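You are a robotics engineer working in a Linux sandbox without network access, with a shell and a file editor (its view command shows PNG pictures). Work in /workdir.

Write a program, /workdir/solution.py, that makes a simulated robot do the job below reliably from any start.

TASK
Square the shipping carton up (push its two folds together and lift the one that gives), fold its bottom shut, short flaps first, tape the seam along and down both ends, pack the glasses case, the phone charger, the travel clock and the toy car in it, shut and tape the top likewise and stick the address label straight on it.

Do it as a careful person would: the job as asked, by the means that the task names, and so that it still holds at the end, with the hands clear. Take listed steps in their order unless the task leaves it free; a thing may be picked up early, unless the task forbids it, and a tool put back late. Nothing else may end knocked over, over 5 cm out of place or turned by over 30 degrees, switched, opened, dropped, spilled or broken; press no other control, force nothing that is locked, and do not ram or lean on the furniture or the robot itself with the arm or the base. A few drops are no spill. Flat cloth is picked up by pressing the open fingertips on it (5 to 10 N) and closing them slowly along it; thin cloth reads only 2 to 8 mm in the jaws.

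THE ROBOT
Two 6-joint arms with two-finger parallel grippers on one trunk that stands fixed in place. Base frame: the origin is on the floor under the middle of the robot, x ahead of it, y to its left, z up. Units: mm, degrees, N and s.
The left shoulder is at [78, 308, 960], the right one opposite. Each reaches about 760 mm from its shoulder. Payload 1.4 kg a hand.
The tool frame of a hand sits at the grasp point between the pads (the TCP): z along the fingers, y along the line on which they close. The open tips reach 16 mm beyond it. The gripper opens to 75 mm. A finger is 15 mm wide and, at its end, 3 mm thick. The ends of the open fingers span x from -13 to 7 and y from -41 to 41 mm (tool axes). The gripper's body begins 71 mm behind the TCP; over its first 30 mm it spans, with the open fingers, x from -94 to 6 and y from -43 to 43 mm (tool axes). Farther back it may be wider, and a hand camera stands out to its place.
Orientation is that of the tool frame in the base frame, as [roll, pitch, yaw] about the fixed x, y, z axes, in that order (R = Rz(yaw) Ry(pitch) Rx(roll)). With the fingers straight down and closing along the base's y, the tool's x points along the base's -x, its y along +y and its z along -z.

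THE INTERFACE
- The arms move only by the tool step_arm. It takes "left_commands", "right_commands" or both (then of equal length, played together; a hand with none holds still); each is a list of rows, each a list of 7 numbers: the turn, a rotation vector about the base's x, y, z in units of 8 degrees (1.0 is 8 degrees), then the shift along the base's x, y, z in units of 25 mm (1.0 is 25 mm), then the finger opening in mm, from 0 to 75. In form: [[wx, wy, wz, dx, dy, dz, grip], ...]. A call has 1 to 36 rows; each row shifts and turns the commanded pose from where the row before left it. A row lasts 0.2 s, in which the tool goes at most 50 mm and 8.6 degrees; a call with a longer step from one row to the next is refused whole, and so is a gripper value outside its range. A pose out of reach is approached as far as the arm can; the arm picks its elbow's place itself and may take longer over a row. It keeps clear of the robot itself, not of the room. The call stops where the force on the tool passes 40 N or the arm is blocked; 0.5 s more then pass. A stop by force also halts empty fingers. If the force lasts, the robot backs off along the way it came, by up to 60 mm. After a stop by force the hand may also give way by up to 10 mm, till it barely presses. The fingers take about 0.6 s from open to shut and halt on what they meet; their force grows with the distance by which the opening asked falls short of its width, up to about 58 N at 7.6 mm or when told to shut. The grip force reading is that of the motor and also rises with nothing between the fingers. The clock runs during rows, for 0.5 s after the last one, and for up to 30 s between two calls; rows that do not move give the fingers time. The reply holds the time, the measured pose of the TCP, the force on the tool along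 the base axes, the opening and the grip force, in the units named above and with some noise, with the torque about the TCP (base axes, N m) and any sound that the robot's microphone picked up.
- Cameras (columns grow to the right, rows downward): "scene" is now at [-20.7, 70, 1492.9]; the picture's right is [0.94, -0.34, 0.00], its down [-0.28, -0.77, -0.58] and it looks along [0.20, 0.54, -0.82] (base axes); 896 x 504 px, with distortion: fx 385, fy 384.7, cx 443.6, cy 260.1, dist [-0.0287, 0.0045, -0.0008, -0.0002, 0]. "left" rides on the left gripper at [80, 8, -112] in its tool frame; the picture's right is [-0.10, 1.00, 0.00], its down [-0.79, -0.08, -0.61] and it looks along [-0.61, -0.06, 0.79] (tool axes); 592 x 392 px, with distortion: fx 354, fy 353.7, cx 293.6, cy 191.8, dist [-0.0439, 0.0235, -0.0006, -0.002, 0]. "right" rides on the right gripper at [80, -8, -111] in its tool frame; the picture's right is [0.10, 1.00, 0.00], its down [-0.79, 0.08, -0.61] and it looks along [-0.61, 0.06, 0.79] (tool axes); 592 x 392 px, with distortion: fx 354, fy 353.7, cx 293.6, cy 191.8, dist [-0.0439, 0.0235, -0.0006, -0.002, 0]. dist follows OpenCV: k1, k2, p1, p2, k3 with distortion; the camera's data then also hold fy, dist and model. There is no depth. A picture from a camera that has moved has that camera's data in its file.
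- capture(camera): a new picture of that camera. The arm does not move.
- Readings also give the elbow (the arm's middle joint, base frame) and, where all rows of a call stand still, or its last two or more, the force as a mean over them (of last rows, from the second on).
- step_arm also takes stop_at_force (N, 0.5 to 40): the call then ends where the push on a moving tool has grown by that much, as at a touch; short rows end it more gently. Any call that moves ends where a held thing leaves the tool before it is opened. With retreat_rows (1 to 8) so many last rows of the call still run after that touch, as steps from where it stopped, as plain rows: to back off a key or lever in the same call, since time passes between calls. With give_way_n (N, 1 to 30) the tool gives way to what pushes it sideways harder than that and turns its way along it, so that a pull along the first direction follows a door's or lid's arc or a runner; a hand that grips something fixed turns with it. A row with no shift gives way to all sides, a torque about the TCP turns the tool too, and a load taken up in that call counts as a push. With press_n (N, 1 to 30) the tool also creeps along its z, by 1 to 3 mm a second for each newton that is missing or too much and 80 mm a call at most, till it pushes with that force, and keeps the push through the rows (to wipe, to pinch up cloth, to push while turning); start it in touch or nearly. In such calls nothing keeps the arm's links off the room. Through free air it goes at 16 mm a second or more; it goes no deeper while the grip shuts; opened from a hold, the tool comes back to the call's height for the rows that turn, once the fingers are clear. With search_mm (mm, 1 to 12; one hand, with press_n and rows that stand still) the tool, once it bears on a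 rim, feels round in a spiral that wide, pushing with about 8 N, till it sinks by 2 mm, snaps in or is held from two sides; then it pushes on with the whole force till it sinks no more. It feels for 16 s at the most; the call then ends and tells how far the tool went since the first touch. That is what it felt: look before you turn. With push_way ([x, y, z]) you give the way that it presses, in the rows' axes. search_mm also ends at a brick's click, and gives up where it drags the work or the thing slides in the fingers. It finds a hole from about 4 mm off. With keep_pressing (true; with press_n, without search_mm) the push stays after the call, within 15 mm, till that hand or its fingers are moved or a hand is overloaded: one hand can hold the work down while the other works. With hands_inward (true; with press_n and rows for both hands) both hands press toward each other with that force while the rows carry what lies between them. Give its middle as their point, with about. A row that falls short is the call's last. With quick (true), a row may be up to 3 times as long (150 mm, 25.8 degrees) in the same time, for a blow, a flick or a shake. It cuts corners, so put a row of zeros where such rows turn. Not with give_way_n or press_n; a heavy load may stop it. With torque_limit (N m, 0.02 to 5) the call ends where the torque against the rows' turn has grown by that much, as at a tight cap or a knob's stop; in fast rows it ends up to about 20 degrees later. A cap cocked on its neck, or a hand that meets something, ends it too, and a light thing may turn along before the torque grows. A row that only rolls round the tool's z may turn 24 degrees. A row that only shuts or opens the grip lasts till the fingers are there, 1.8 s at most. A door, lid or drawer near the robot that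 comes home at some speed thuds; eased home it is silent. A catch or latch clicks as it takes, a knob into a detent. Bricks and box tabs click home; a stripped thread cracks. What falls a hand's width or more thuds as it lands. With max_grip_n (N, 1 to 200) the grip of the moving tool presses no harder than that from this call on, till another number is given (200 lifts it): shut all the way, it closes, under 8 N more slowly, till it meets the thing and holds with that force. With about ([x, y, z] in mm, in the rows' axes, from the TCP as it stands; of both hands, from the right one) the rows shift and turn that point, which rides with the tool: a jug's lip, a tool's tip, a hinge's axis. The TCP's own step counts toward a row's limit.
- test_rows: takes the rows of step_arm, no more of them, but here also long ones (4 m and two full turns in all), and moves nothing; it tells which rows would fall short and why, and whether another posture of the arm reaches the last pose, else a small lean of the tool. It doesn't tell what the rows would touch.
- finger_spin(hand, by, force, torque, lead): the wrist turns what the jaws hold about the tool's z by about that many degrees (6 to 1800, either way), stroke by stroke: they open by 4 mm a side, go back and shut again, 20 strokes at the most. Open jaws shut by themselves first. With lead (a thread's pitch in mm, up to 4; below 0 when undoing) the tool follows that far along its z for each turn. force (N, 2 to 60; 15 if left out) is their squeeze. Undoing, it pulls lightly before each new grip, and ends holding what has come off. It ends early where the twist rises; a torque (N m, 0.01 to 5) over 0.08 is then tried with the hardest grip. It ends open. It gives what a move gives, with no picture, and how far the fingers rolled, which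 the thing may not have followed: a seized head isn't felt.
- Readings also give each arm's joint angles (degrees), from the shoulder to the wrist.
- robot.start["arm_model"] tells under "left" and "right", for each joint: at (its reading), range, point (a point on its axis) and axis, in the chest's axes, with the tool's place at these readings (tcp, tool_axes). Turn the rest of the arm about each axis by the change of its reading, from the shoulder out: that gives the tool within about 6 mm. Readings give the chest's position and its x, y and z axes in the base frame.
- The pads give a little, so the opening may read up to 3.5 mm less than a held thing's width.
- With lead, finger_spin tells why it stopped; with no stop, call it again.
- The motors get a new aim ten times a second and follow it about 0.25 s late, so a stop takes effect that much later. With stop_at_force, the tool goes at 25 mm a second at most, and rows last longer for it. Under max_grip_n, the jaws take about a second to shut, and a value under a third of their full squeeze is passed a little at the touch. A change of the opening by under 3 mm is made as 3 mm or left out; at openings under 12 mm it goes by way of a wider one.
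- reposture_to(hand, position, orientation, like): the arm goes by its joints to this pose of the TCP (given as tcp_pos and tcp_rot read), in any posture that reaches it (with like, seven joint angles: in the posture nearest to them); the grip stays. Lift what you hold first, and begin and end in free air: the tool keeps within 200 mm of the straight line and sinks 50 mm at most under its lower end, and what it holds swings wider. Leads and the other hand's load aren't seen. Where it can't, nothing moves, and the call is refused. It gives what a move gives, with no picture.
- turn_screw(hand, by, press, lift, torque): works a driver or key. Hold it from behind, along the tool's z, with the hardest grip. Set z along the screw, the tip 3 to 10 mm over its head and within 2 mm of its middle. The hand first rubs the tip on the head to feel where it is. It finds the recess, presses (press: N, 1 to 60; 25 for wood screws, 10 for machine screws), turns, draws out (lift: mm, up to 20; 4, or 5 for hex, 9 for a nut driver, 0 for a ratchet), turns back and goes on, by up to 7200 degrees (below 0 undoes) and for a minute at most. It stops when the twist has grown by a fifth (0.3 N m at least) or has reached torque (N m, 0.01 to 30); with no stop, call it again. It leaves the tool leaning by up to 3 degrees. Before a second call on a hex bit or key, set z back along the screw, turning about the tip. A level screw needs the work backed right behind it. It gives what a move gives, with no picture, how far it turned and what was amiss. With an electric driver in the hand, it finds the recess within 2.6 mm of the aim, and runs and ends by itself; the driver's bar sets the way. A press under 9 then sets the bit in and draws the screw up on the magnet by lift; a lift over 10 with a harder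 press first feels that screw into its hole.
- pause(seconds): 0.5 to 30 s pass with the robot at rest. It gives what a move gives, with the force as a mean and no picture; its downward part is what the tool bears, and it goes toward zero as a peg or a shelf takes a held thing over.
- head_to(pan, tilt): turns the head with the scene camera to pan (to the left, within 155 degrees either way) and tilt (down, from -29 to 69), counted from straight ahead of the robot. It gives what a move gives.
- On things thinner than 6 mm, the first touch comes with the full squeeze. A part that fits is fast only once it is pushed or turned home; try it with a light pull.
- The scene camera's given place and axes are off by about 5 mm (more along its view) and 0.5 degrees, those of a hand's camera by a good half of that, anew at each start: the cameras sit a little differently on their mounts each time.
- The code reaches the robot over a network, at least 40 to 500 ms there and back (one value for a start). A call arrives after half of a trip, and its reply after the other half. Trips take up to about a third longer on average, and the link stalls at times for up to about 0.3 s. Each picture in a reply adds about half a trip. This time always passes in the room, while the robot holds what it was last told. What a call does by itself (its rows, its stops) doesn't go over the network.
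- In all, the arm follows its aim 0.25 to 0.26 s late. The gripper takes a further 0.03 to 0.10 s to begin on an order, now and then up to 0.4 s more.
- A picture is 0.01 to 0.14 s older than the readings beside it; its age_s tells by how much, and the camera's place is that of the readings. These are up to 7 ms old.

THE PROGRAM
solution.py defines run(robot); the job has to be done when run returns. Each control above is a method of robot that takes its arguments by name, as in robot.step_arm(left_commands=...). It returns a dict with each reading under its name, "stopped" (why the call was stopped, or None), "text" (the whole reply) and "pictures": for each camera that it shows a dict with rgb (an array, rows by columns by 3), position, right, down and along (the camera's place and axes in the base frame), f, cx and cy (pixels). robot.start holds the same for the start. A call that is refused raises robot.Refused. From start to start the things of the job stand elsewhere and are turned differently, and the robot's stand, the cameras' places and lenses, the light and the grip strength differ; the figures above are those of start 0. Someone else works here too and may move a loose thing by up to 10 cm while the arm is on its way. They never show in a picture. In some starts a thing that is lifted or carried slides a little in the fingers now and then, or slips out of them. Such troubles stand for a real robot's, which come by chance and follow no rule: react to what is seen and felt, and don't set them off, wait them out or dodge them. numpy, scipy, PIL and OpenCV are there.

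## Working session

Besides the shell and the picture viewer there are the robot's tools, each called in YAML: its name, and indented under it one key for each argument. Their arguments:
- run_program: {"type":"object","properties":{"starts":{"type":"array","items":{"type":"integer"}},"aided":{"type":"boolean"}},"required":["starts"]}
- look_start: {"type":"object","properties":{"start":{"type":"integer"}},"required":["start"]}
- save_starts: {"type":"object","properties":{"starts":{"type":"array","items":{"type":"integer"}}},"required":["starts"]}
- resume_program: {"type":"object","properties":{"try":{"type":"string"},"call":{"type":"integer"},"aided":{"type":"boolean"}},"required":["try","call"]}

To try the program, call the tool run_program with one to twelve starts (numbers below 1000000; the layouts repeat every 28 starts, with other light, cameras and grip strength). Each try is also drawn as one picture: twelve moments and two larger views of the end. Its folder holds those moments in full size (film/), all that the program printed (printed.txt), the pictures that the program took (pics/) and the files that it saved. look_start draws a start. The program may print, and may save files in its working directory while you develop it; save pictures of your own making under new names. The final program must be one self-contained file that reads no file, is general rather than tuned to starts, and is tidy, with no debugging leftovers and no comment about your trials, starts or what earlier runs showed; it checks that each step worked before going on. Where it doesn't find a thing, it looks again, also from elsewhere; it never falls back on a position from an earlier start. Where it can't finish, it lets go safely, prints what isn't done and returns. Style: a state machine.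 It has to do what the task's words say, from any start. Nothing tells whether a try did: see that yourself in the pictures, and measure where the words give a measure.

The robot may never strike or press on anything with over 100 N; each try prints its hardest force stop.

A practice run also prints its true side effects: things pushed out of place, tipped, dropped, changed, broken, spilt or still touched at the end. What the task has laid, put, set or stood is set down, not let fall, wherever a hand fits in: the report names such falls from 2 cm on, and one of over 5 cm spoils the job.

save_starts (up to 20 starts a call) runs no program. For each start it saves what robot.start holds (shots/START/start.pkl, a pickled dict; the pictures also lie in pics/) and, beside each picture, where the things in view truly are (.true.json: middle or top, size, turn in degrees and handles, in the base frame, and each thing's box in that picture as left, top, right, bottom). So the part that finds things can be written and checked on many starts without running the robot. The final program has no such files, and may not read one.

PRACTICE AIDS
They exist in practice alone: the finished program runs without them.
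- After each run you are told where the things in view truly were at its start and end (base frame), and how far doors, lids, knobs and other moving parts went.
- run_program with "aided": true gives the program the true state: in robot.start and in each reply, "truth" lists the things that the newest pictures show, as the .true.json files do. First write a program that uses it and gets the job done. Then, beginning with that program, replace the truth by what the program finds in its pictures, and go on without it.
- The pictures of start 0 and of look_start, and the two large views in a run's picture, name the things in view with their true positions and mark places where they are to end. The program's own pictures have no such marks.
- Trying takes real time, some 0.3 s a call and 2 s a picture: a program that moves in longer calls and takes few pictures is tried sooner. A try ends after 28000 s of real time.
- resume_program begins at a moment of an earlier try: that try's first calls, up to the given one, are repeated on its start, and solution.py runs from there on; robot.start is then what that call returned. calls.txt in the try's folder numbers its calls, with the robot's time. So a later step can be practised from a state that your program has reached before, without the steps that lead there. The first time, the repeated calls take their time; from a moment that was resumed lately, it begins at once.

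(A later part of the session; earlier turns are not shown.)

View /workdir/pics/mont0.png

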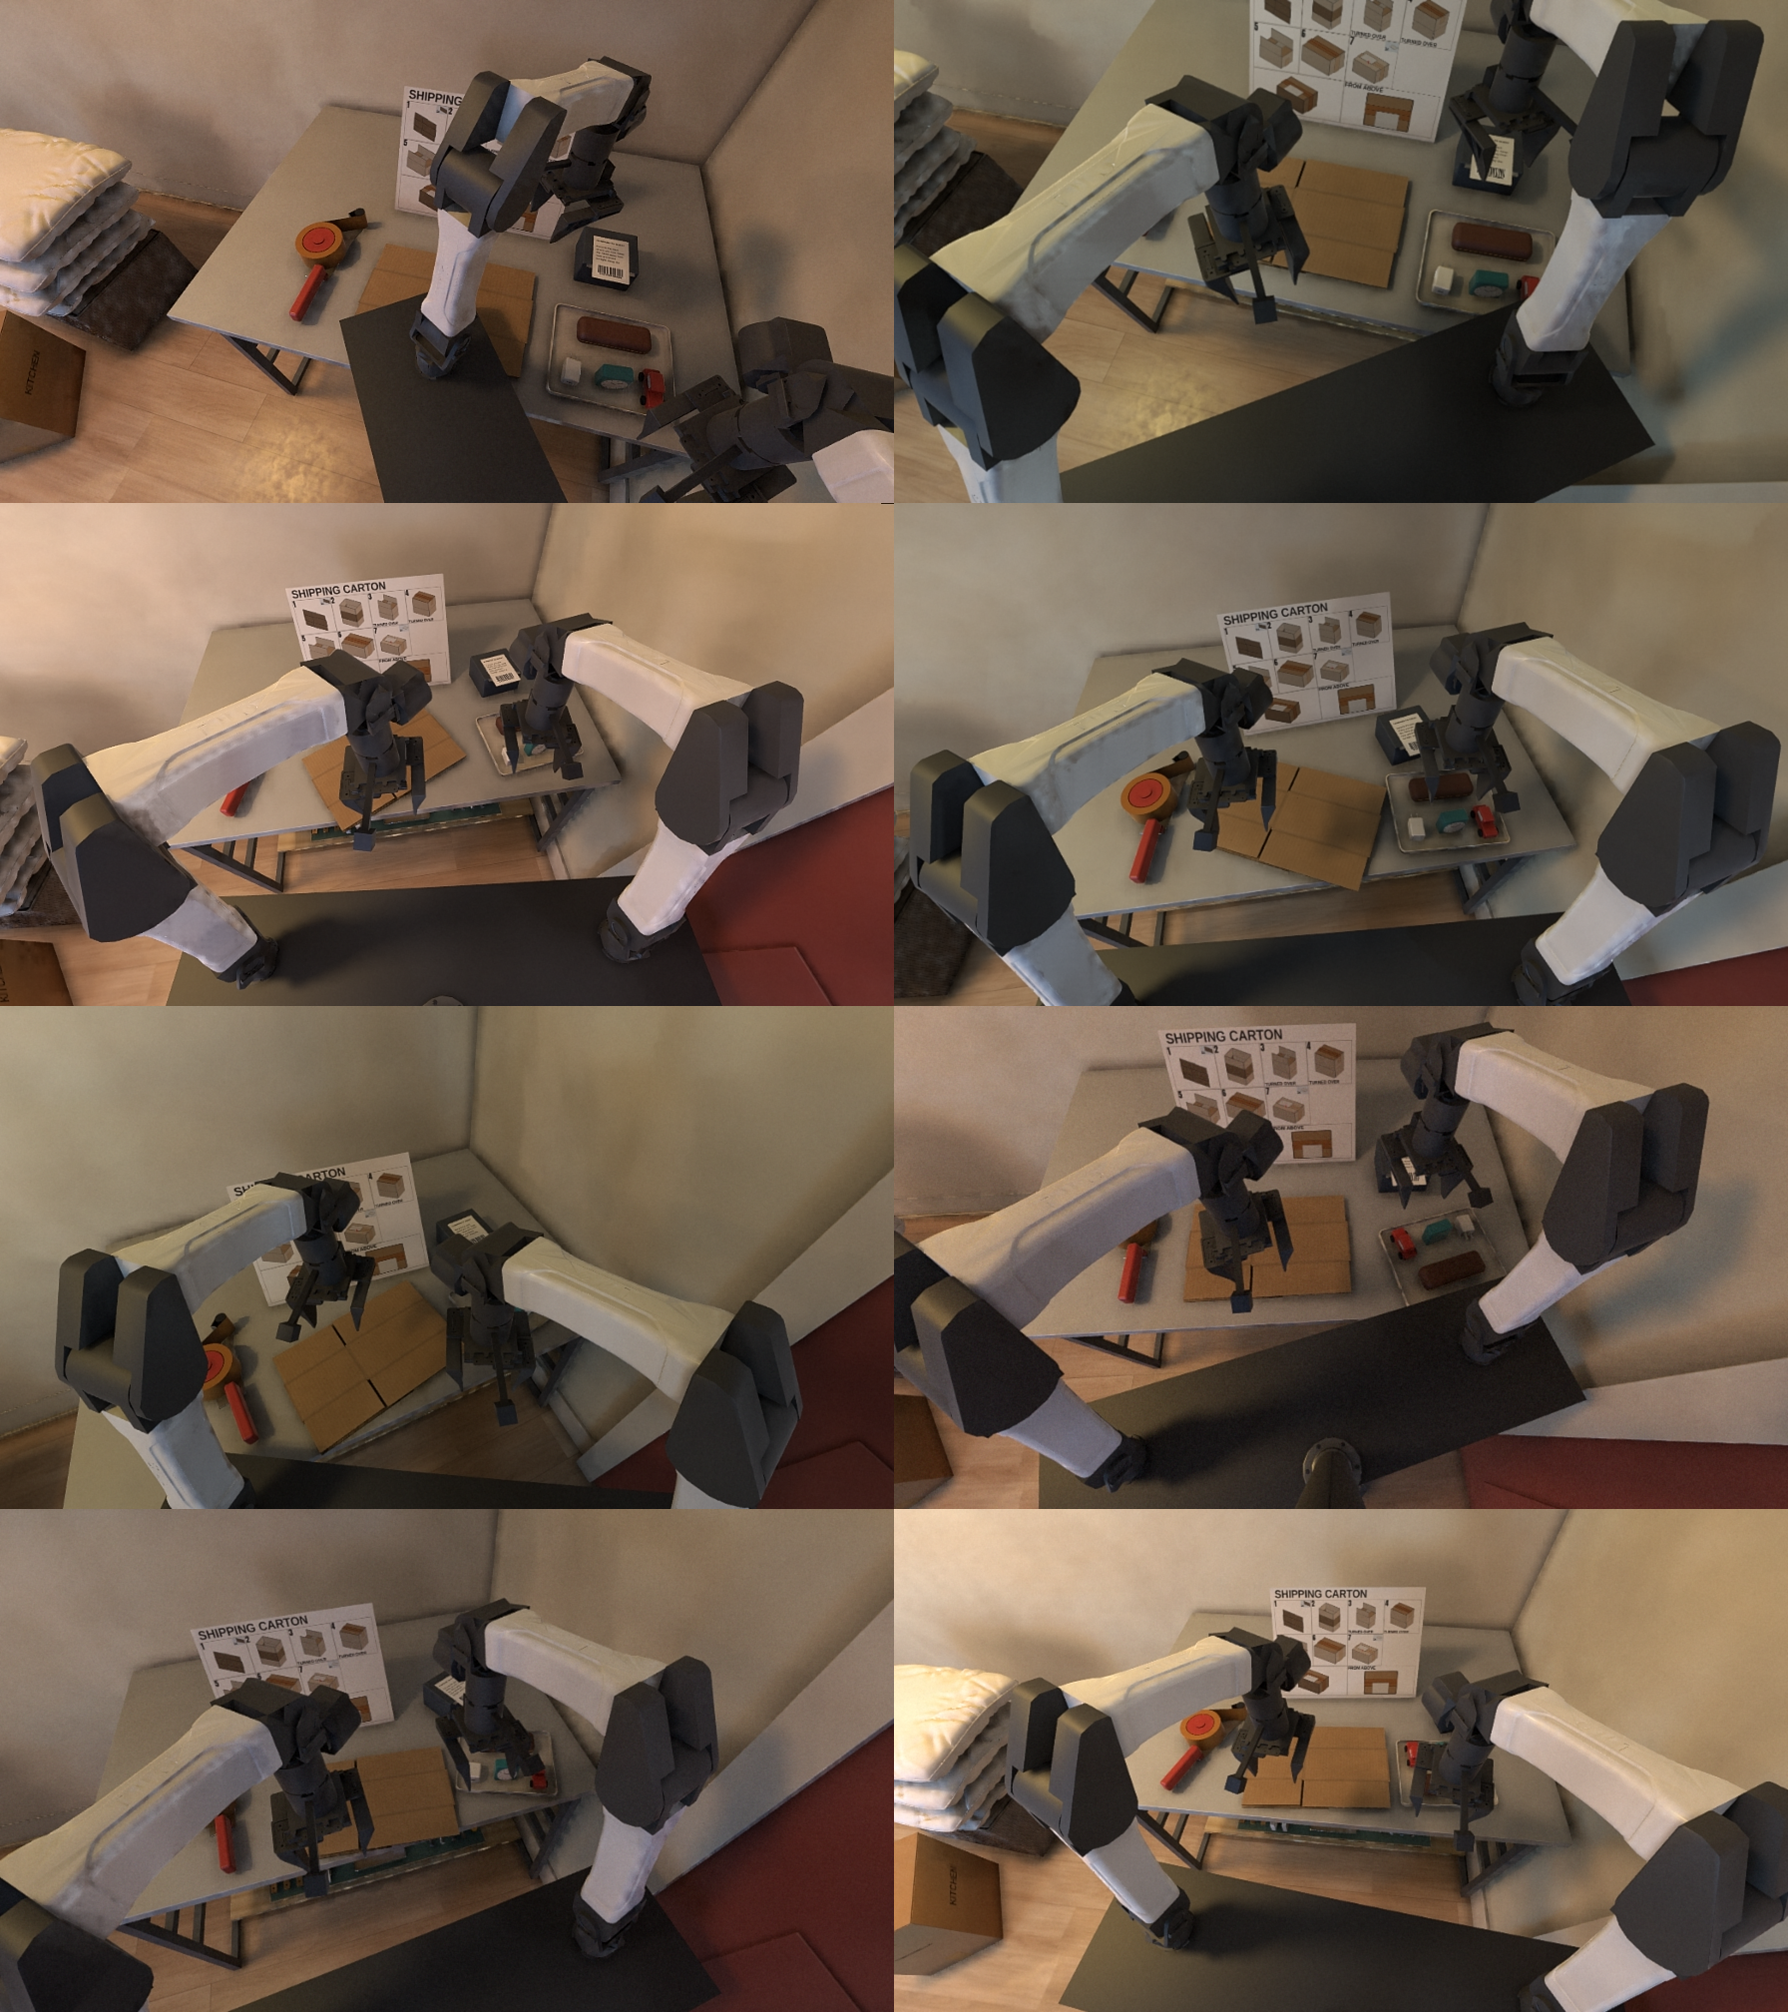

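View /workdir/pics/mont1.png

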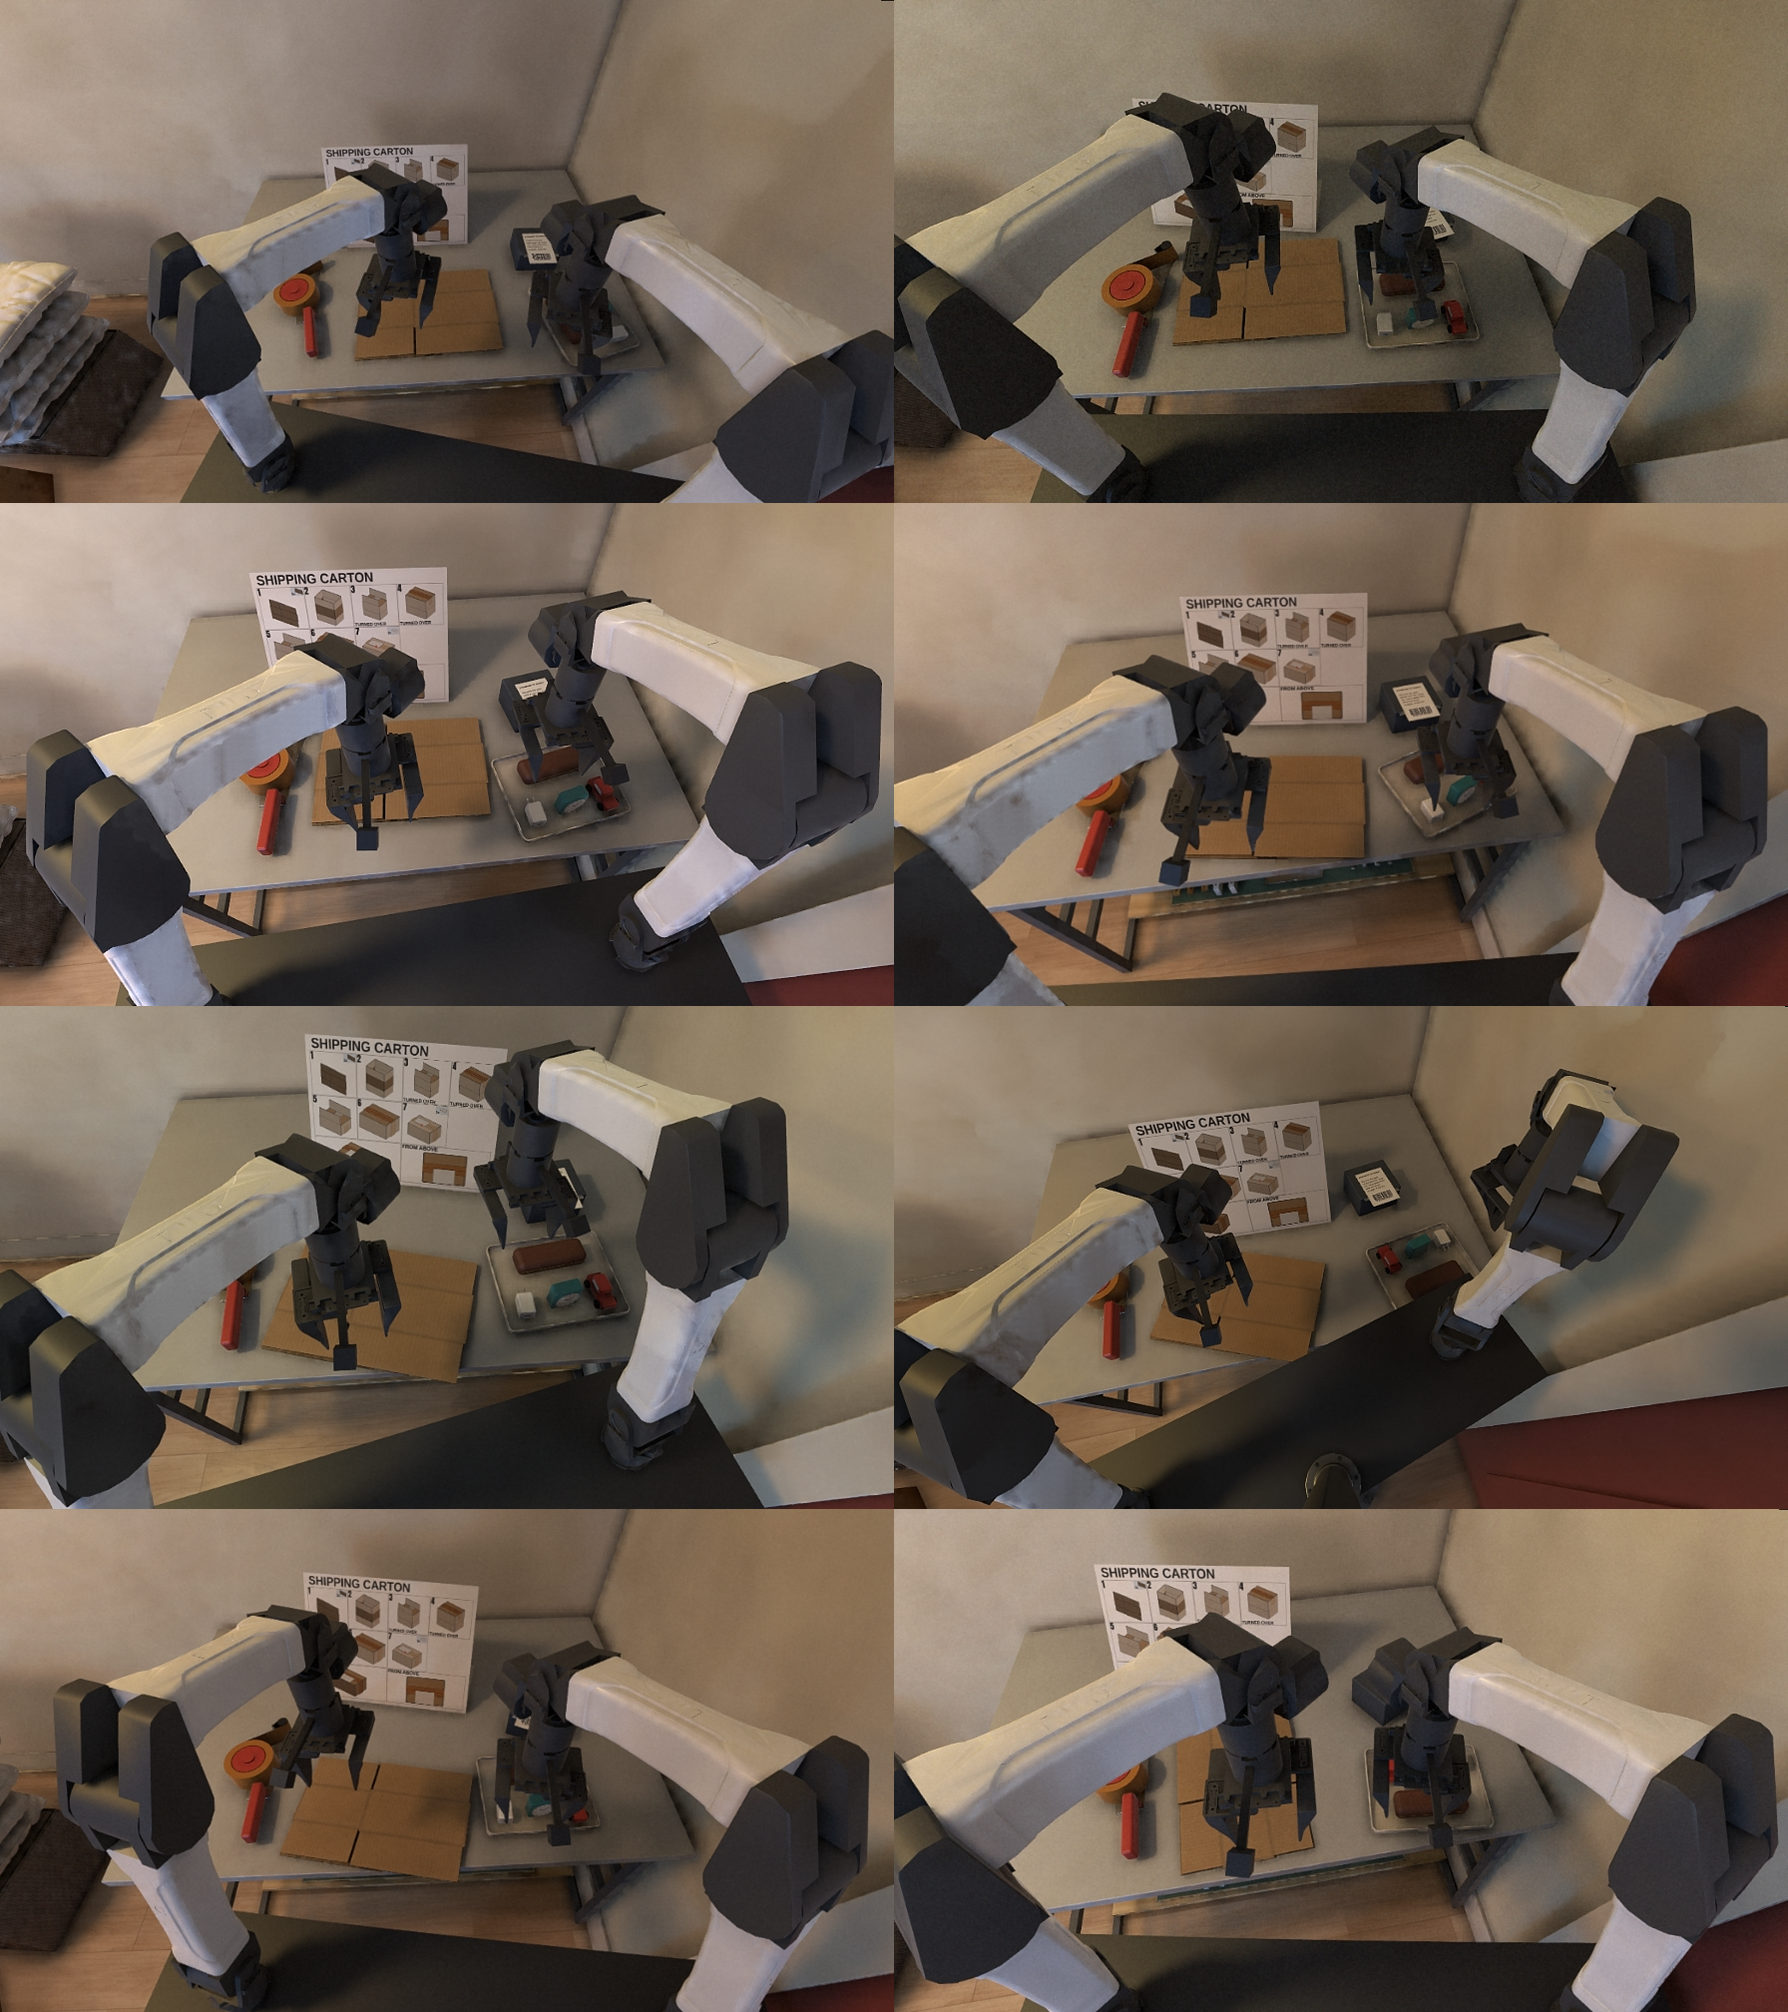

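View /workdir/pics/mont2.png

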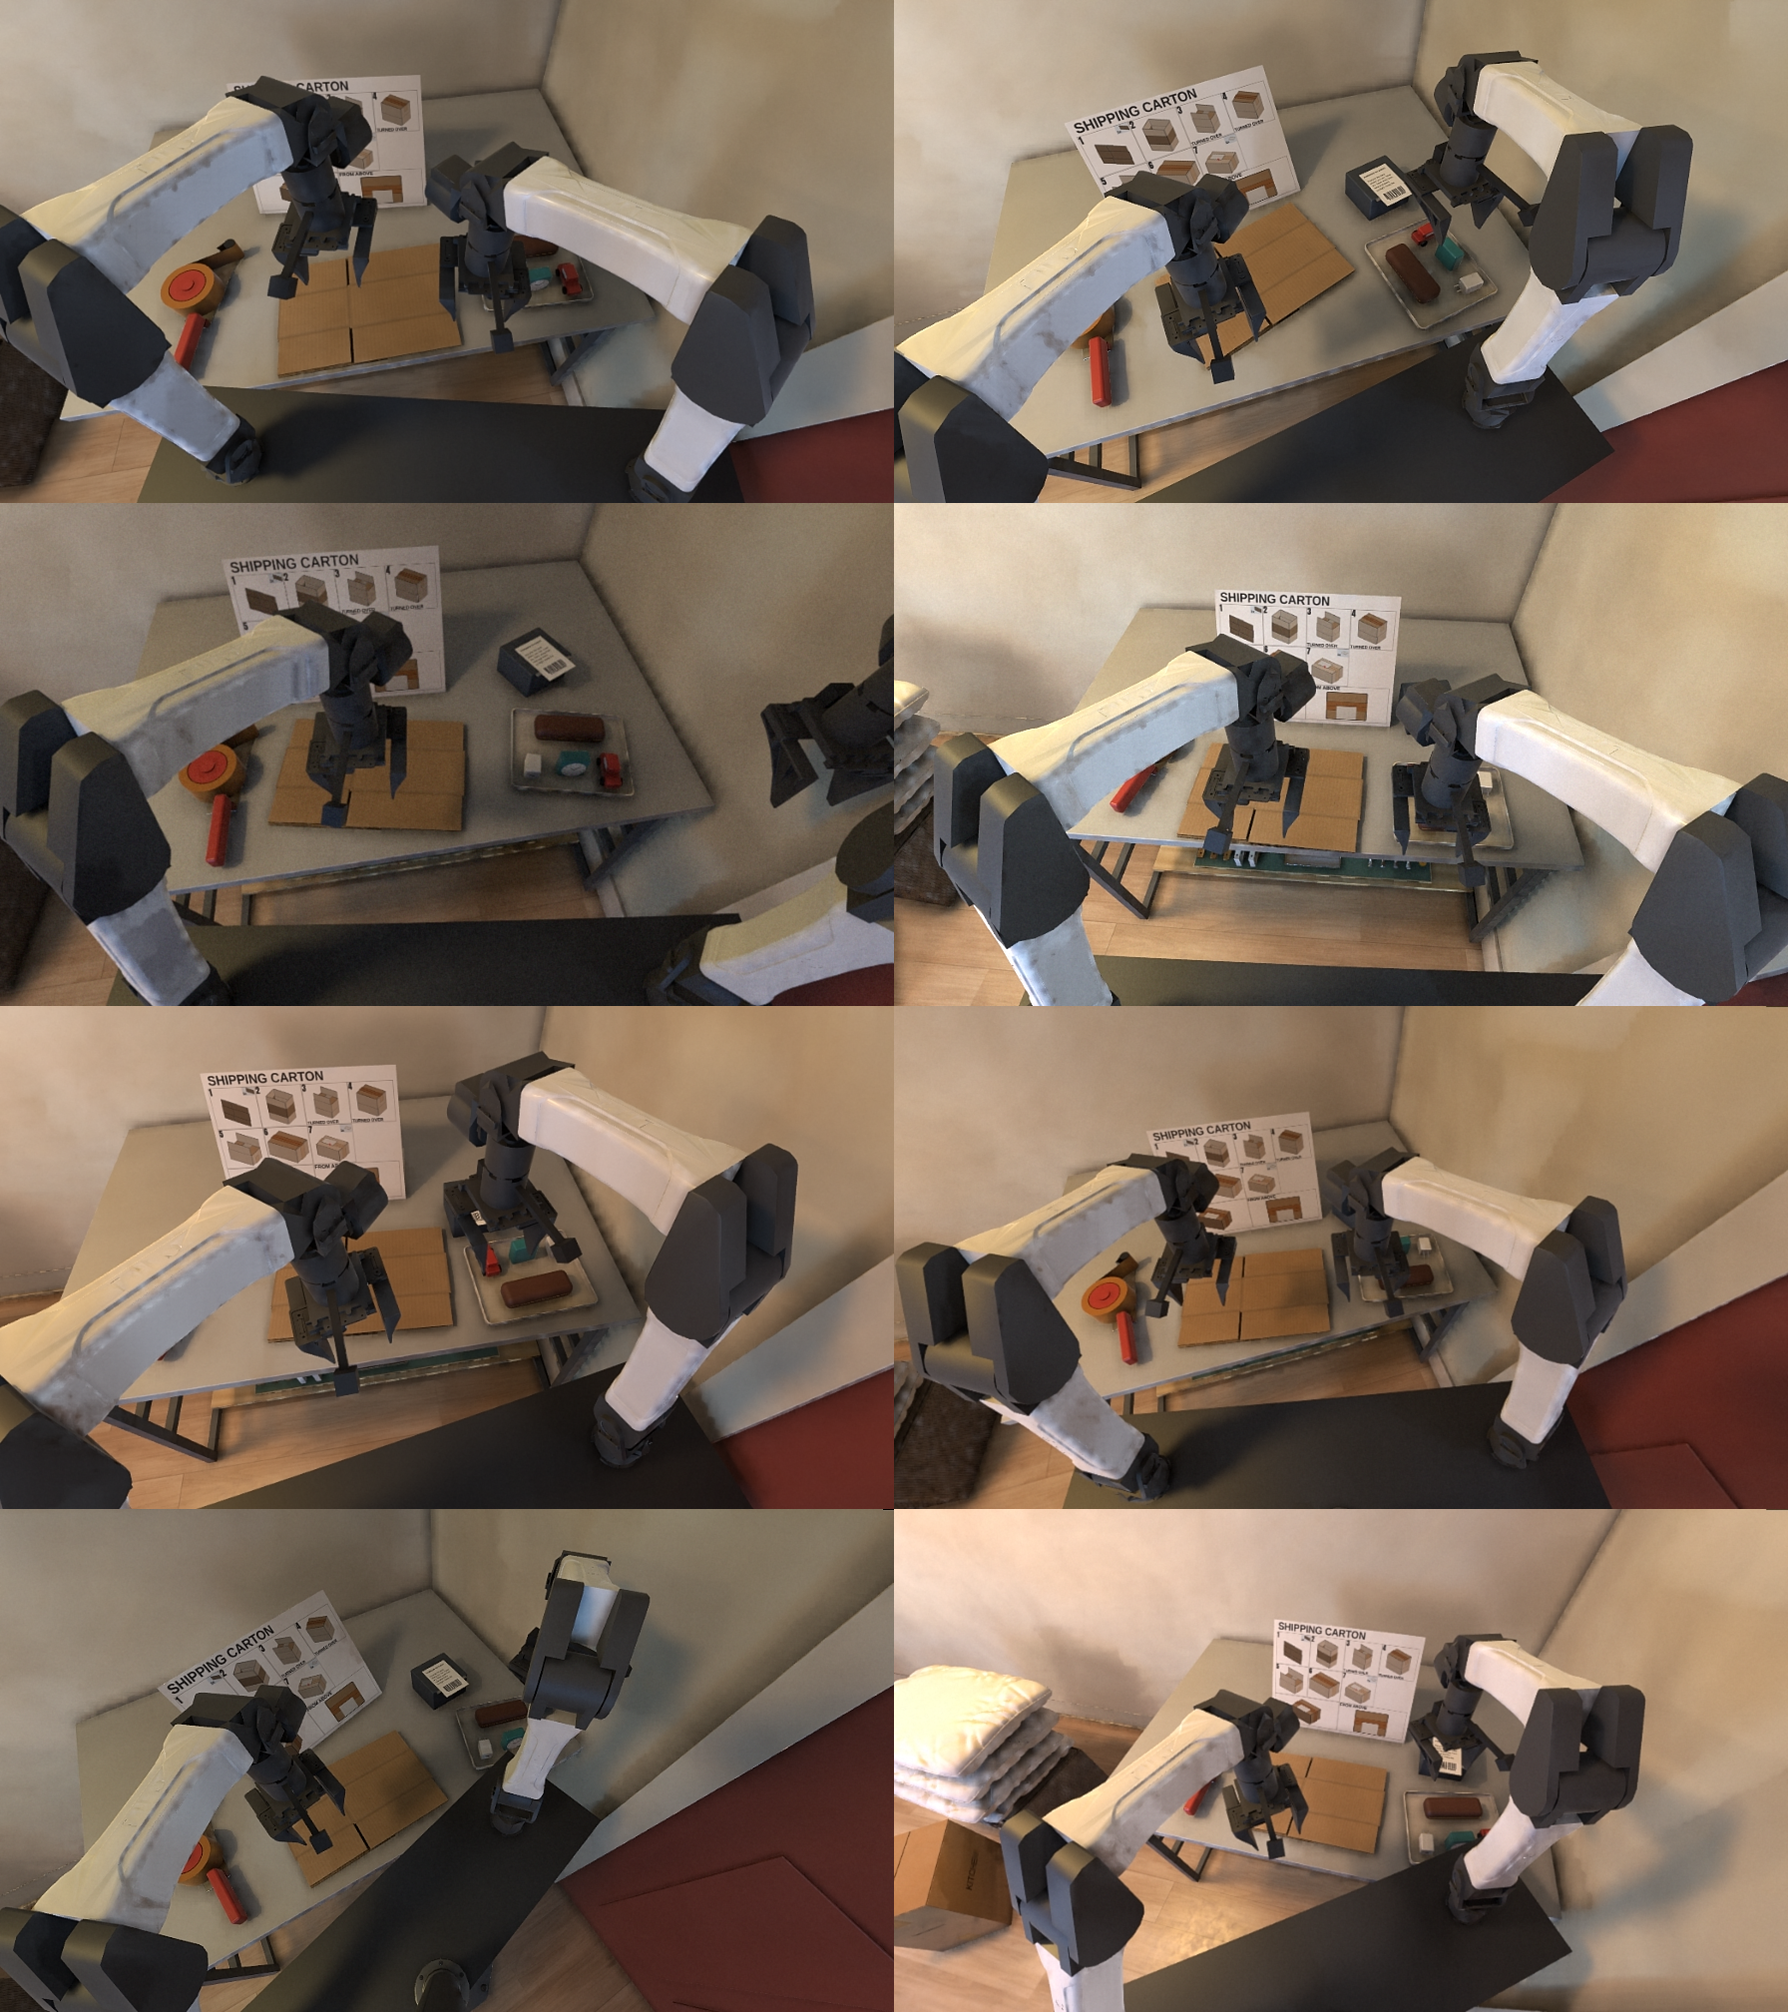

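View /workdir/pics/mont3.png

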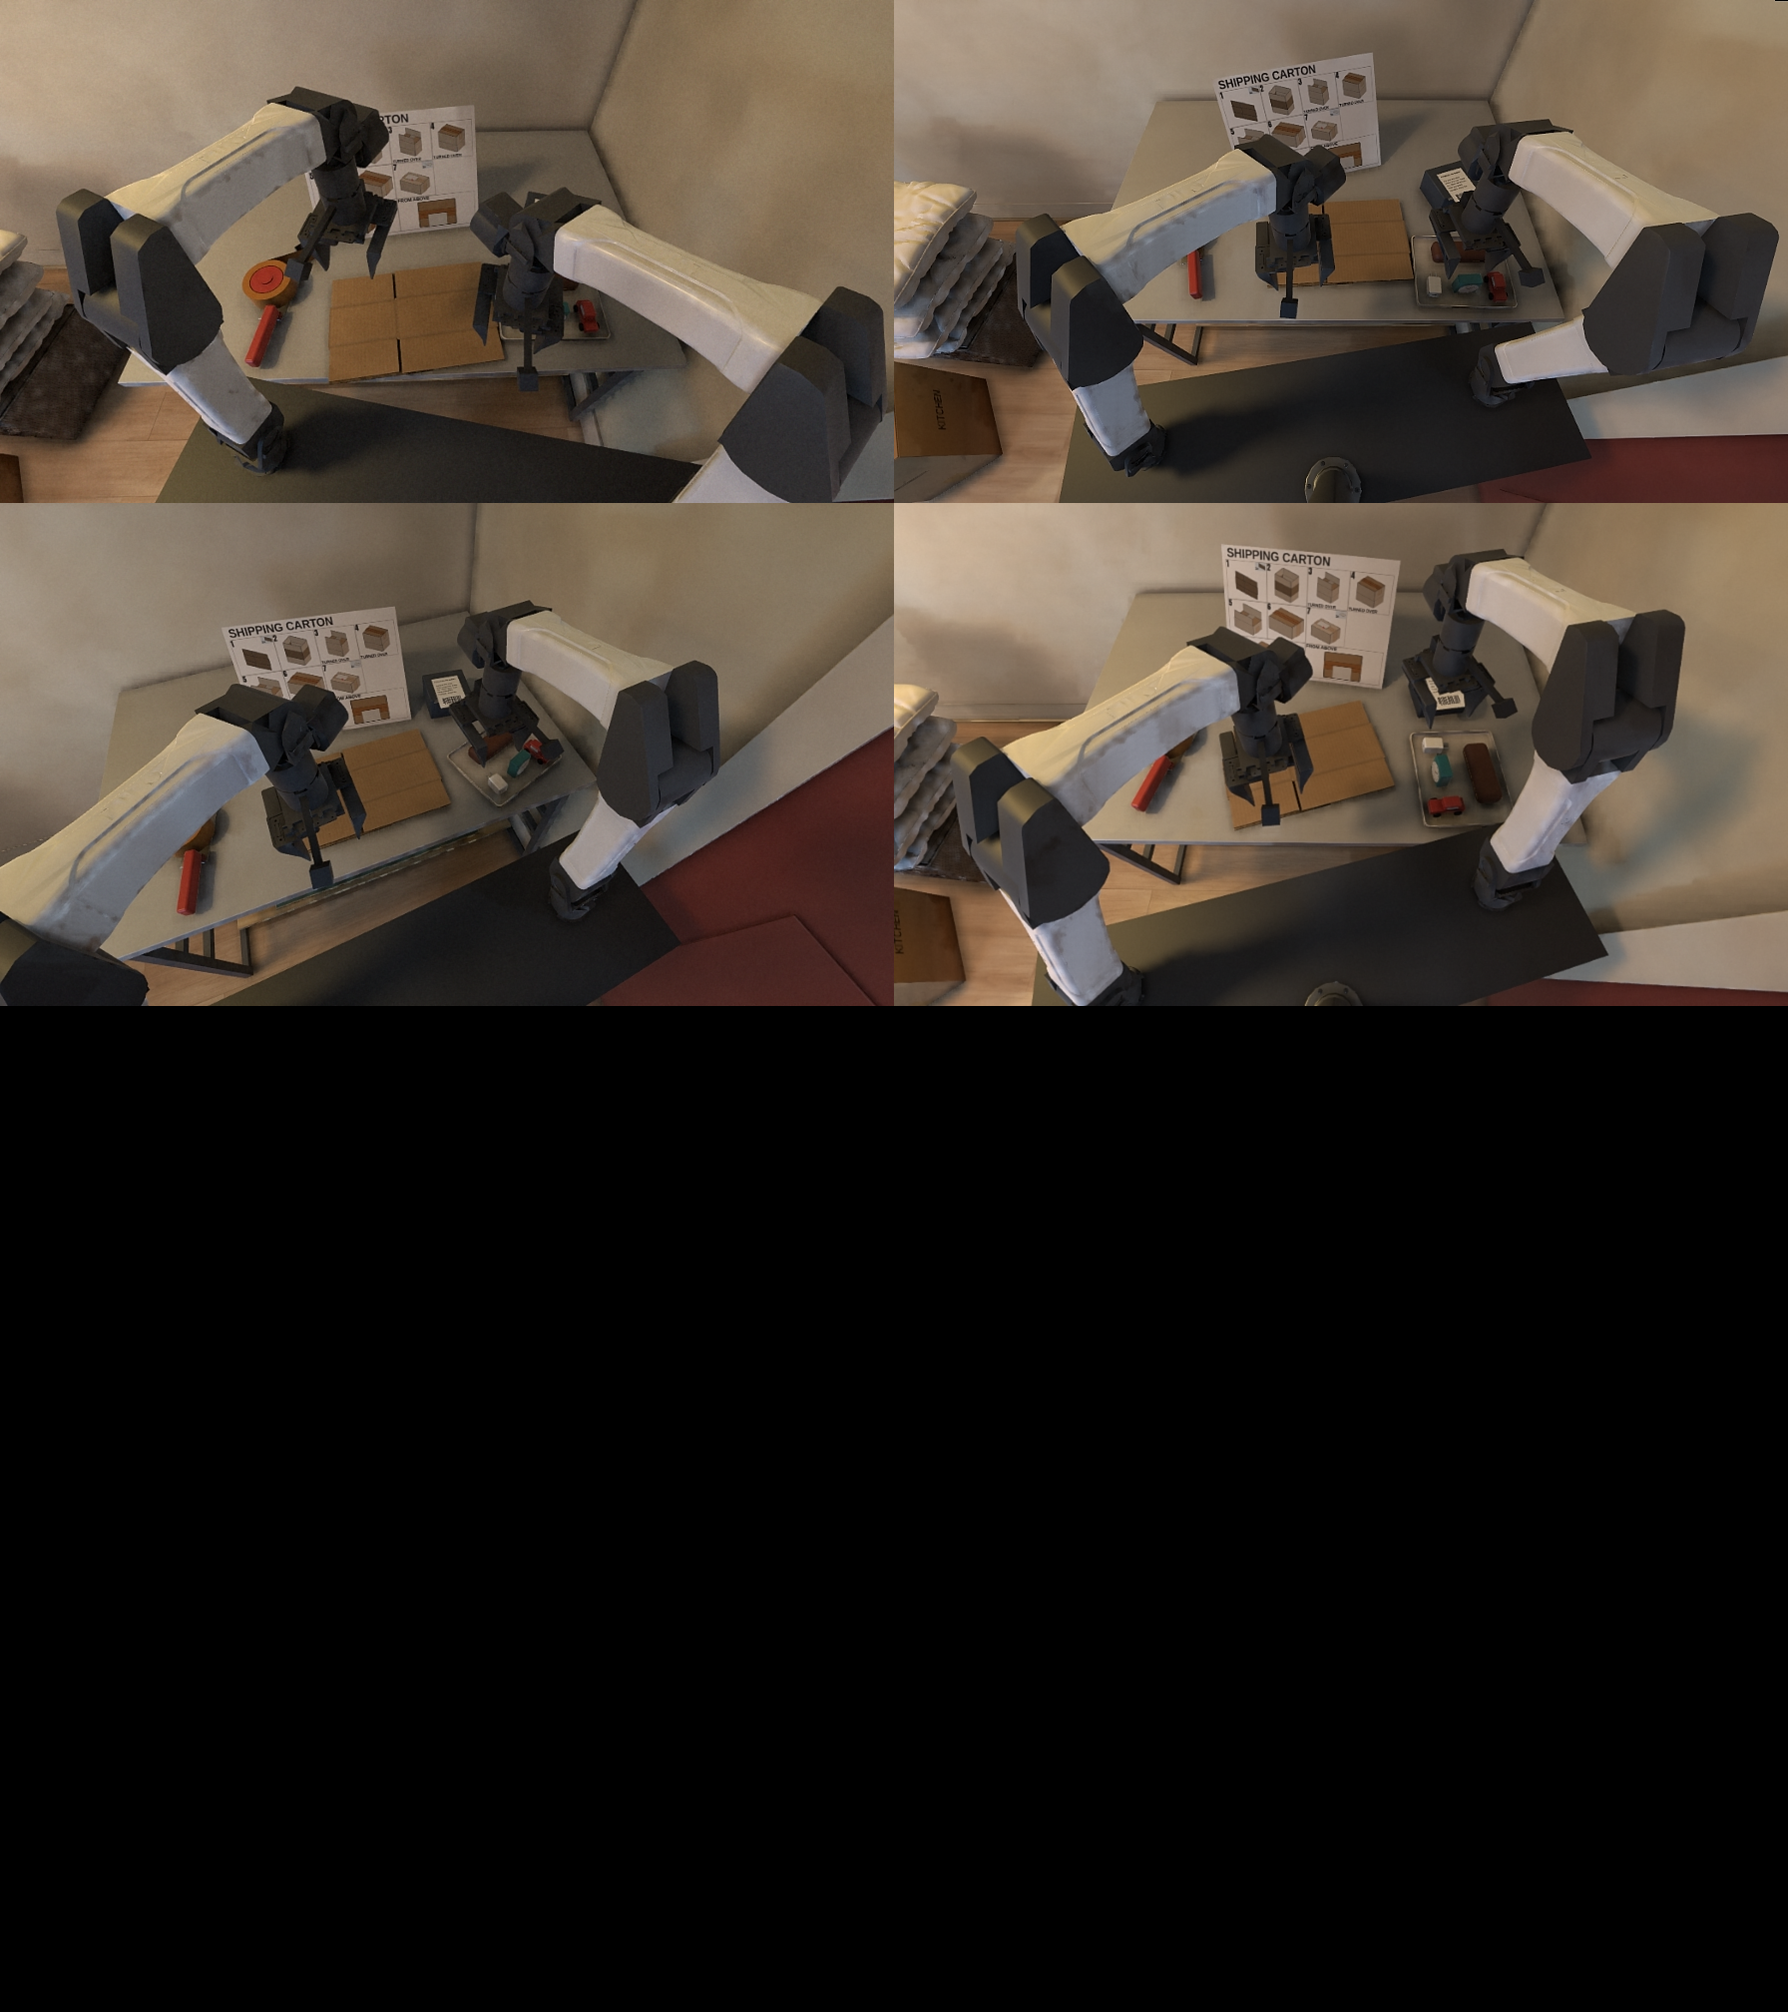

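```bash
cd /workdir; python3 -c "
import json,pickle,numpy as np
allp={}
for s in range(28):
    th={}
    for c in ['scene','left','right']:
        for t in json.load(open(f'/workdir/shots/{s}/pics/000_{c}.true.json'))['things']:
            th[t['name']]=t
    if 'shipping carton' not in th: continue
    b=th['shipping carton']; c=np.array(b['centre']); a=np.radians(b['yaw'])
    R=np.array([[np.cos(a),-np.sin(a),0],[np.sin(a),np.cos(a),0],[0,0,1]])
    for n,t in th.items():
        if 'carton' in n and 'leaf' not in n and n!='shipping carton':
            d={}
            for k in ['centre','pivot','top']:
                if k in t: d[k]=R.T@(np.array(t[k])-c)
            if 'handles' in t: d['h']=R.T@(np.array(t['handles'][0])-c)
            if 'axis' in t: d['ax']=R.T@np.array(t['axis'])
            if 'now' in t: d['now']=np.array([t['now']]+t['shut_open'])
            allp.setdefault(n,[]).append(d)
for n,l in sorted(allp.items()):
    print(n,len(l),{k:np.round(np.mean([d[k] for d in l],0),2).tolist() for k in l[0]})
for s in range(28):
    for c in ['scene','left','right']:
        for t in json.load(open(f'/workdir/shots/{s}/pics/000_{c}.true.json'))['things']:
            if 'tape' in t['name']: print(s,c,t)
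names=set()
for s in range(28):
    for c in ['scene','left','right']:
        for t in json.load(open(f'/workdir/shots/{s}/pics/000_{c}.true.json'))['things']: names.add(t['name'])
print(names)
"
```

```text
shipping carton back bottom flap 17 {'centre': [149.75, -88.86, 9.0], 'pivot': [149.71, -50.72, 9.0], 'h': [185.43, -118.73, 9.0], 'ax': [1.0, 0.0, 0.0], 'now': [0.0, 90.0, 0.0]}
shipping carton back top flap 5 {'centre': [150.03, 88.97, 9.0], 'pivot': [149.74, 50.62, 9.0], 'h': [150.14, 118.8, 9.0], 'ax': [-1.0, -0.0, 0.0], 'now': [0.0, 90.0, 0.0]}
shipping carton back wall 17 {'centre': [149.91, -0.08, 9.0], 'pivot': [259.94, -0.1, 7.0], 'ax': [0.0, -1.0, 0.0], 'now': [178.0, 90.0, 0.0]}
shipping carton front bottom flap 17 {'centre': [-0.12, -88.84, 0.0], 'pivot': [-0.09, -50.65, 0.0], 'h': [-35.81, -118.51, 0.0], 'ax': [-1.0, -0.0, 0.0], 'now': [0.0, 90.0, 0.0]}
shipping carton front top flap 10 {'centre': [-0.27, 89.0, 0.0], 'pivot': [-0.04, 50.91, 0.0], 'h': [0.06, 118.65, 0.0], 'ax': [1.0, 0.0, 0.0], 'now': [0.0, 90.0, 0.0]}
shipping carton inside 14 {'top': [-0.01, -44.56, 76.0]}
shipping carton left bottom flap 17 {'centre': [-35.08, -84.87, 6.0], 'pivot': [-35.16, -46.67, 6.0], 'h': [-11.21, -114.58, 7.0], 'ax': [1.0, 0.0, 0.03], 'now': [0.0, 90.0, 0.0]}
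shipping carton left top flap 11 {'centre': [-35.21, 85.1, 6.0], 'pivot': [-35.06, 46.97, 6.0], 'h': [-35.06, 114.9, 6.0], 'ax': [-1.0, -0.0, -0.03], 'now': [0.0, 90.0, 0.0]}
shipping carton left wall 17 {'centre': [-35.06, 0.05, 6.0], 'pivot': [39.8, 0.06, 7.0], 'ax': [0.0, -1.0, 0.0], 'now': [2.0, 90.0, 0.0]}
shipping carton right bottom flap 15 {'centre': [184.85, -85.0, 2.0], 'pivot': [184.96, -46.69, 2.0], 'h': [161.02, -114.6, 2.0], 'ax': [-1.0, -0.0, -0.03], 'now': [0.0, 90.0, 0.0]}
shipping carton right top flap 4 {'centre': [184.9, 84.96, 2.0], 'pivot': [185.07, 46.97, 2.0], 'h': [184.72, 114.97, 2.0], 'ax': [1.0, 0.0, 0.03], 'now': [0.0, 90.0, 0.0]}
shipping carton right wall 9 {'centre': [185.2, -0.28, 2.0], 'pivot': [109.89, -0.18, 1.0], 'ax': [0.0, -1.0, 0.0], 'now': [2.0, 90.0, 0.0]}
16 scene {'name': 'red tape gun', 'centre': [342.0, 538.0, 769.0], 'size': [307.0, 125.0, 58.0], 'yaw': 4.0, 'tilt': 0, 'foot_top_z': [740.0, 798.0], 'handles': [[250.0, 515.0, 769.0]], 'box': [161, 239, 245, 373]}
16 left {'name': 'red tape gun', 'centre': [342.0, 538.0, 769.0], 'size': [307.0, 125.0, 58.0], 'yaw': 4.0, 'tilt': 0, 'foot_top_z': [740.0, 798.0], 'handles': [[250.0, 515.0, 769.0]], 'box': [538, 53, 597, 199]}
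16 right {'name': 'red tape gun', 'centre': [342.0, 538.0, 769.0], 'size': [307.0, 125.0, 58.0], 'yaw': 4.0, 'tilt': 0, 'foot_top_z': [740.0, 798.0], 'handles': [[250.0, 515.0, 769.0]]}
24 scene {'name': 'red tape gun', 'centre': [357.0, 476.0, 769.0], 'size': [307.0, 125.0, 58.0], 'yaw': 6.0, 'tilt': 0, 'foot_top_z': [740.0, 798.0], 'handles': [[266.0, 449.0, 769.0]], 'box': [242, 244, 316, 368]}
24 left {'name': 'red tape gun', 'centre': [357.0, 476.0, 769.0], 'size': [307.0, 125.0, 58.0], 'yaw': 6.0, 'tilt': 0, 'foot_top_z': [740.0, 798.0], 'handles': [[266.0, 449.0, 769.0]], 'box': [456, -11, 597, 180]}
24 right {'name': 'red tape gun', 'centre': [357.0, 476.0, 769.0], 'size': [307.0, 125.0, 58.0], 'yaw': 6.0, 'tilt': 0, 'foot_top_z': [740.0, 798.0], 'handles': [[266.0, 449.0, 769.0]]}
{'shipping carton inside', 'phone charger', 'shipping carton left wall', 'shipping carton front top flap', 'shipping carton right bottom flap', 'carton leaflet', 'shipping carton left top flap', 'lost property tray', 'label feeder', 'shipping carton back bottom flap', 'toy car', 'address label', 'shipping carton back wall', 'travel clock', 'shipping carton right wall', 'shipping carton', 'shipping carton back top flap', 'shipping carton right top flap', 'shipping carton front bottom flap', 'shipping carton left bottom flap', 'red tape gun', 'glasses case'}
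```

```bash
mkdir -p /workdir/dev; cd /workdir
cat > solution.py <<'EOF'
import os, sys, json, pickle
import numpy as np
from scipy.spatial.transform import Rotation as Rot

def Rm(rpy): return Rot.from_euler('xyz', rpy, degrees=True).as_matrix()
def tool(z, x):
    z=np.array(z,float); z/=np.linalg.norm(z); x=np.array(x,float); x-=z*(x@z); x/=np.linalg.norm(x)
    return np.c_[x,np.cross(z,x),z]

def run(robot):
    print(os.getcwd(), os.path.exists('/workdir/dev'))
    S=dict(robot.start)
    def show(r,tag):
        print(tag, r['time_s'], r['stopped'])
        for h in ('left','right'):
            print('  ',h,r[h+'_tcp_pos'],r[h+'_tcp_rot'],r[h+'_force'],r[h+'_joint angles'])
    def rows(h,p,R,g):
        p0=np.array(S[h+'_tcp_pos']);R0=Rm(S[h+'_tcp_rot'])
        w=np.degrees(Rot.from_matrix(R@R0.T).as_rotvec()); d=np.array(p)-p0
        n=int(max(np.linalg.norm(w)/6,np.linalg.norm(d)/30))+1
        return [[*(w/8/n),*(d/25/n),g]]*n
    def go(h,p,R,g=75):
        r=robot.step_arm(**{h+'_commands':rows(h,p,R,g)}); S.update(r); show(r,'go %s %s'%(h,p)); return r
    r=robot.step_arm(left_commands=[[0,0,0,0,0,0,75]]*2); S.update(r); print(r['text']); print(r.keys(), r['pictures'].keys())
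    r=robot.step_arm(left_commands=[[0,0,0,0,0,0,75]]*2); S.update(r); show(r,'still')
    print(robot.test_rows(left_commands=[[0,0,0,20,0,0,75]])['text'])
    print(json.dumps(robot.start.get('truth')))
    # leaflet
    go('left',[480,120,960],tool([1,0,-0.1],[0,0,1]))
    r=robot.capture(camera='left'); print(r['text']); print(r.keys())
    go('left',[560,60,960],tool([1,-0.1,0.3],[0,0,1]))
    robot.capture(camera='left')
    go('left',[620,120,960],tool([1,-0.1,0.2],[0,0,1]))
    robot.capture(camera='left')
    go('left',[620,20,960],tool([1,-0.1,0.2],[0,0,1]))
    robot.capture(camera='left')
    # gun
    go('left',[450,400,920],tool([0.6,0,-0.8],[1,0,0]) @ np.diag([-1,-1,1]) if False else tool([0.2,0,-1],[-1,0,0]))
    robot.capture(camera='left')
    robot.capture(camera='scene')
EOF
```

```text
(no output)
```

```bash
cd /workdir; python3 - <<'EOF'
s=open('solution.py').read()
i=s.index('    # leaflet')
s=s[:i]+'''    def tl(a,yaw=0):
        a=np.radians(a); return Rot.from_euler('z',yaw,degrees=True).as_matrix()@tool([np.sin(a),0,-np.cos(a)],[-np.cos(a),0,-np.sin(a)])
    go('right',[300,-400,1000],tl(0))
    go('left',[560,80,900],tl(30))
    r=robot.capture(camera='left'); print(r['text']); print(r.keys())
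    go('left',[640,180,920],tl(40))
    robot.capture(camera='left')
    go('left',[640,20,920],tl(40))
    robot.capture(camera='left')
    go('left',[640,180,830],tl(35))
    robot.capture(camera='left')
    go('left',[640,20,830],tl(35))
    robot.capture(camera='left')
    go('left',[450,400,900],tl(0))
    robot.capture(camera='left')
    go('left',[450,400,900],tl(-30))
    robot.capture(camera='left')
    go('left',[300,500,1000],tl(0))
    robot.capture(camera='scene')
'''
open('solution.py','w').write(s)
EOF
```

```text
(no output)
```

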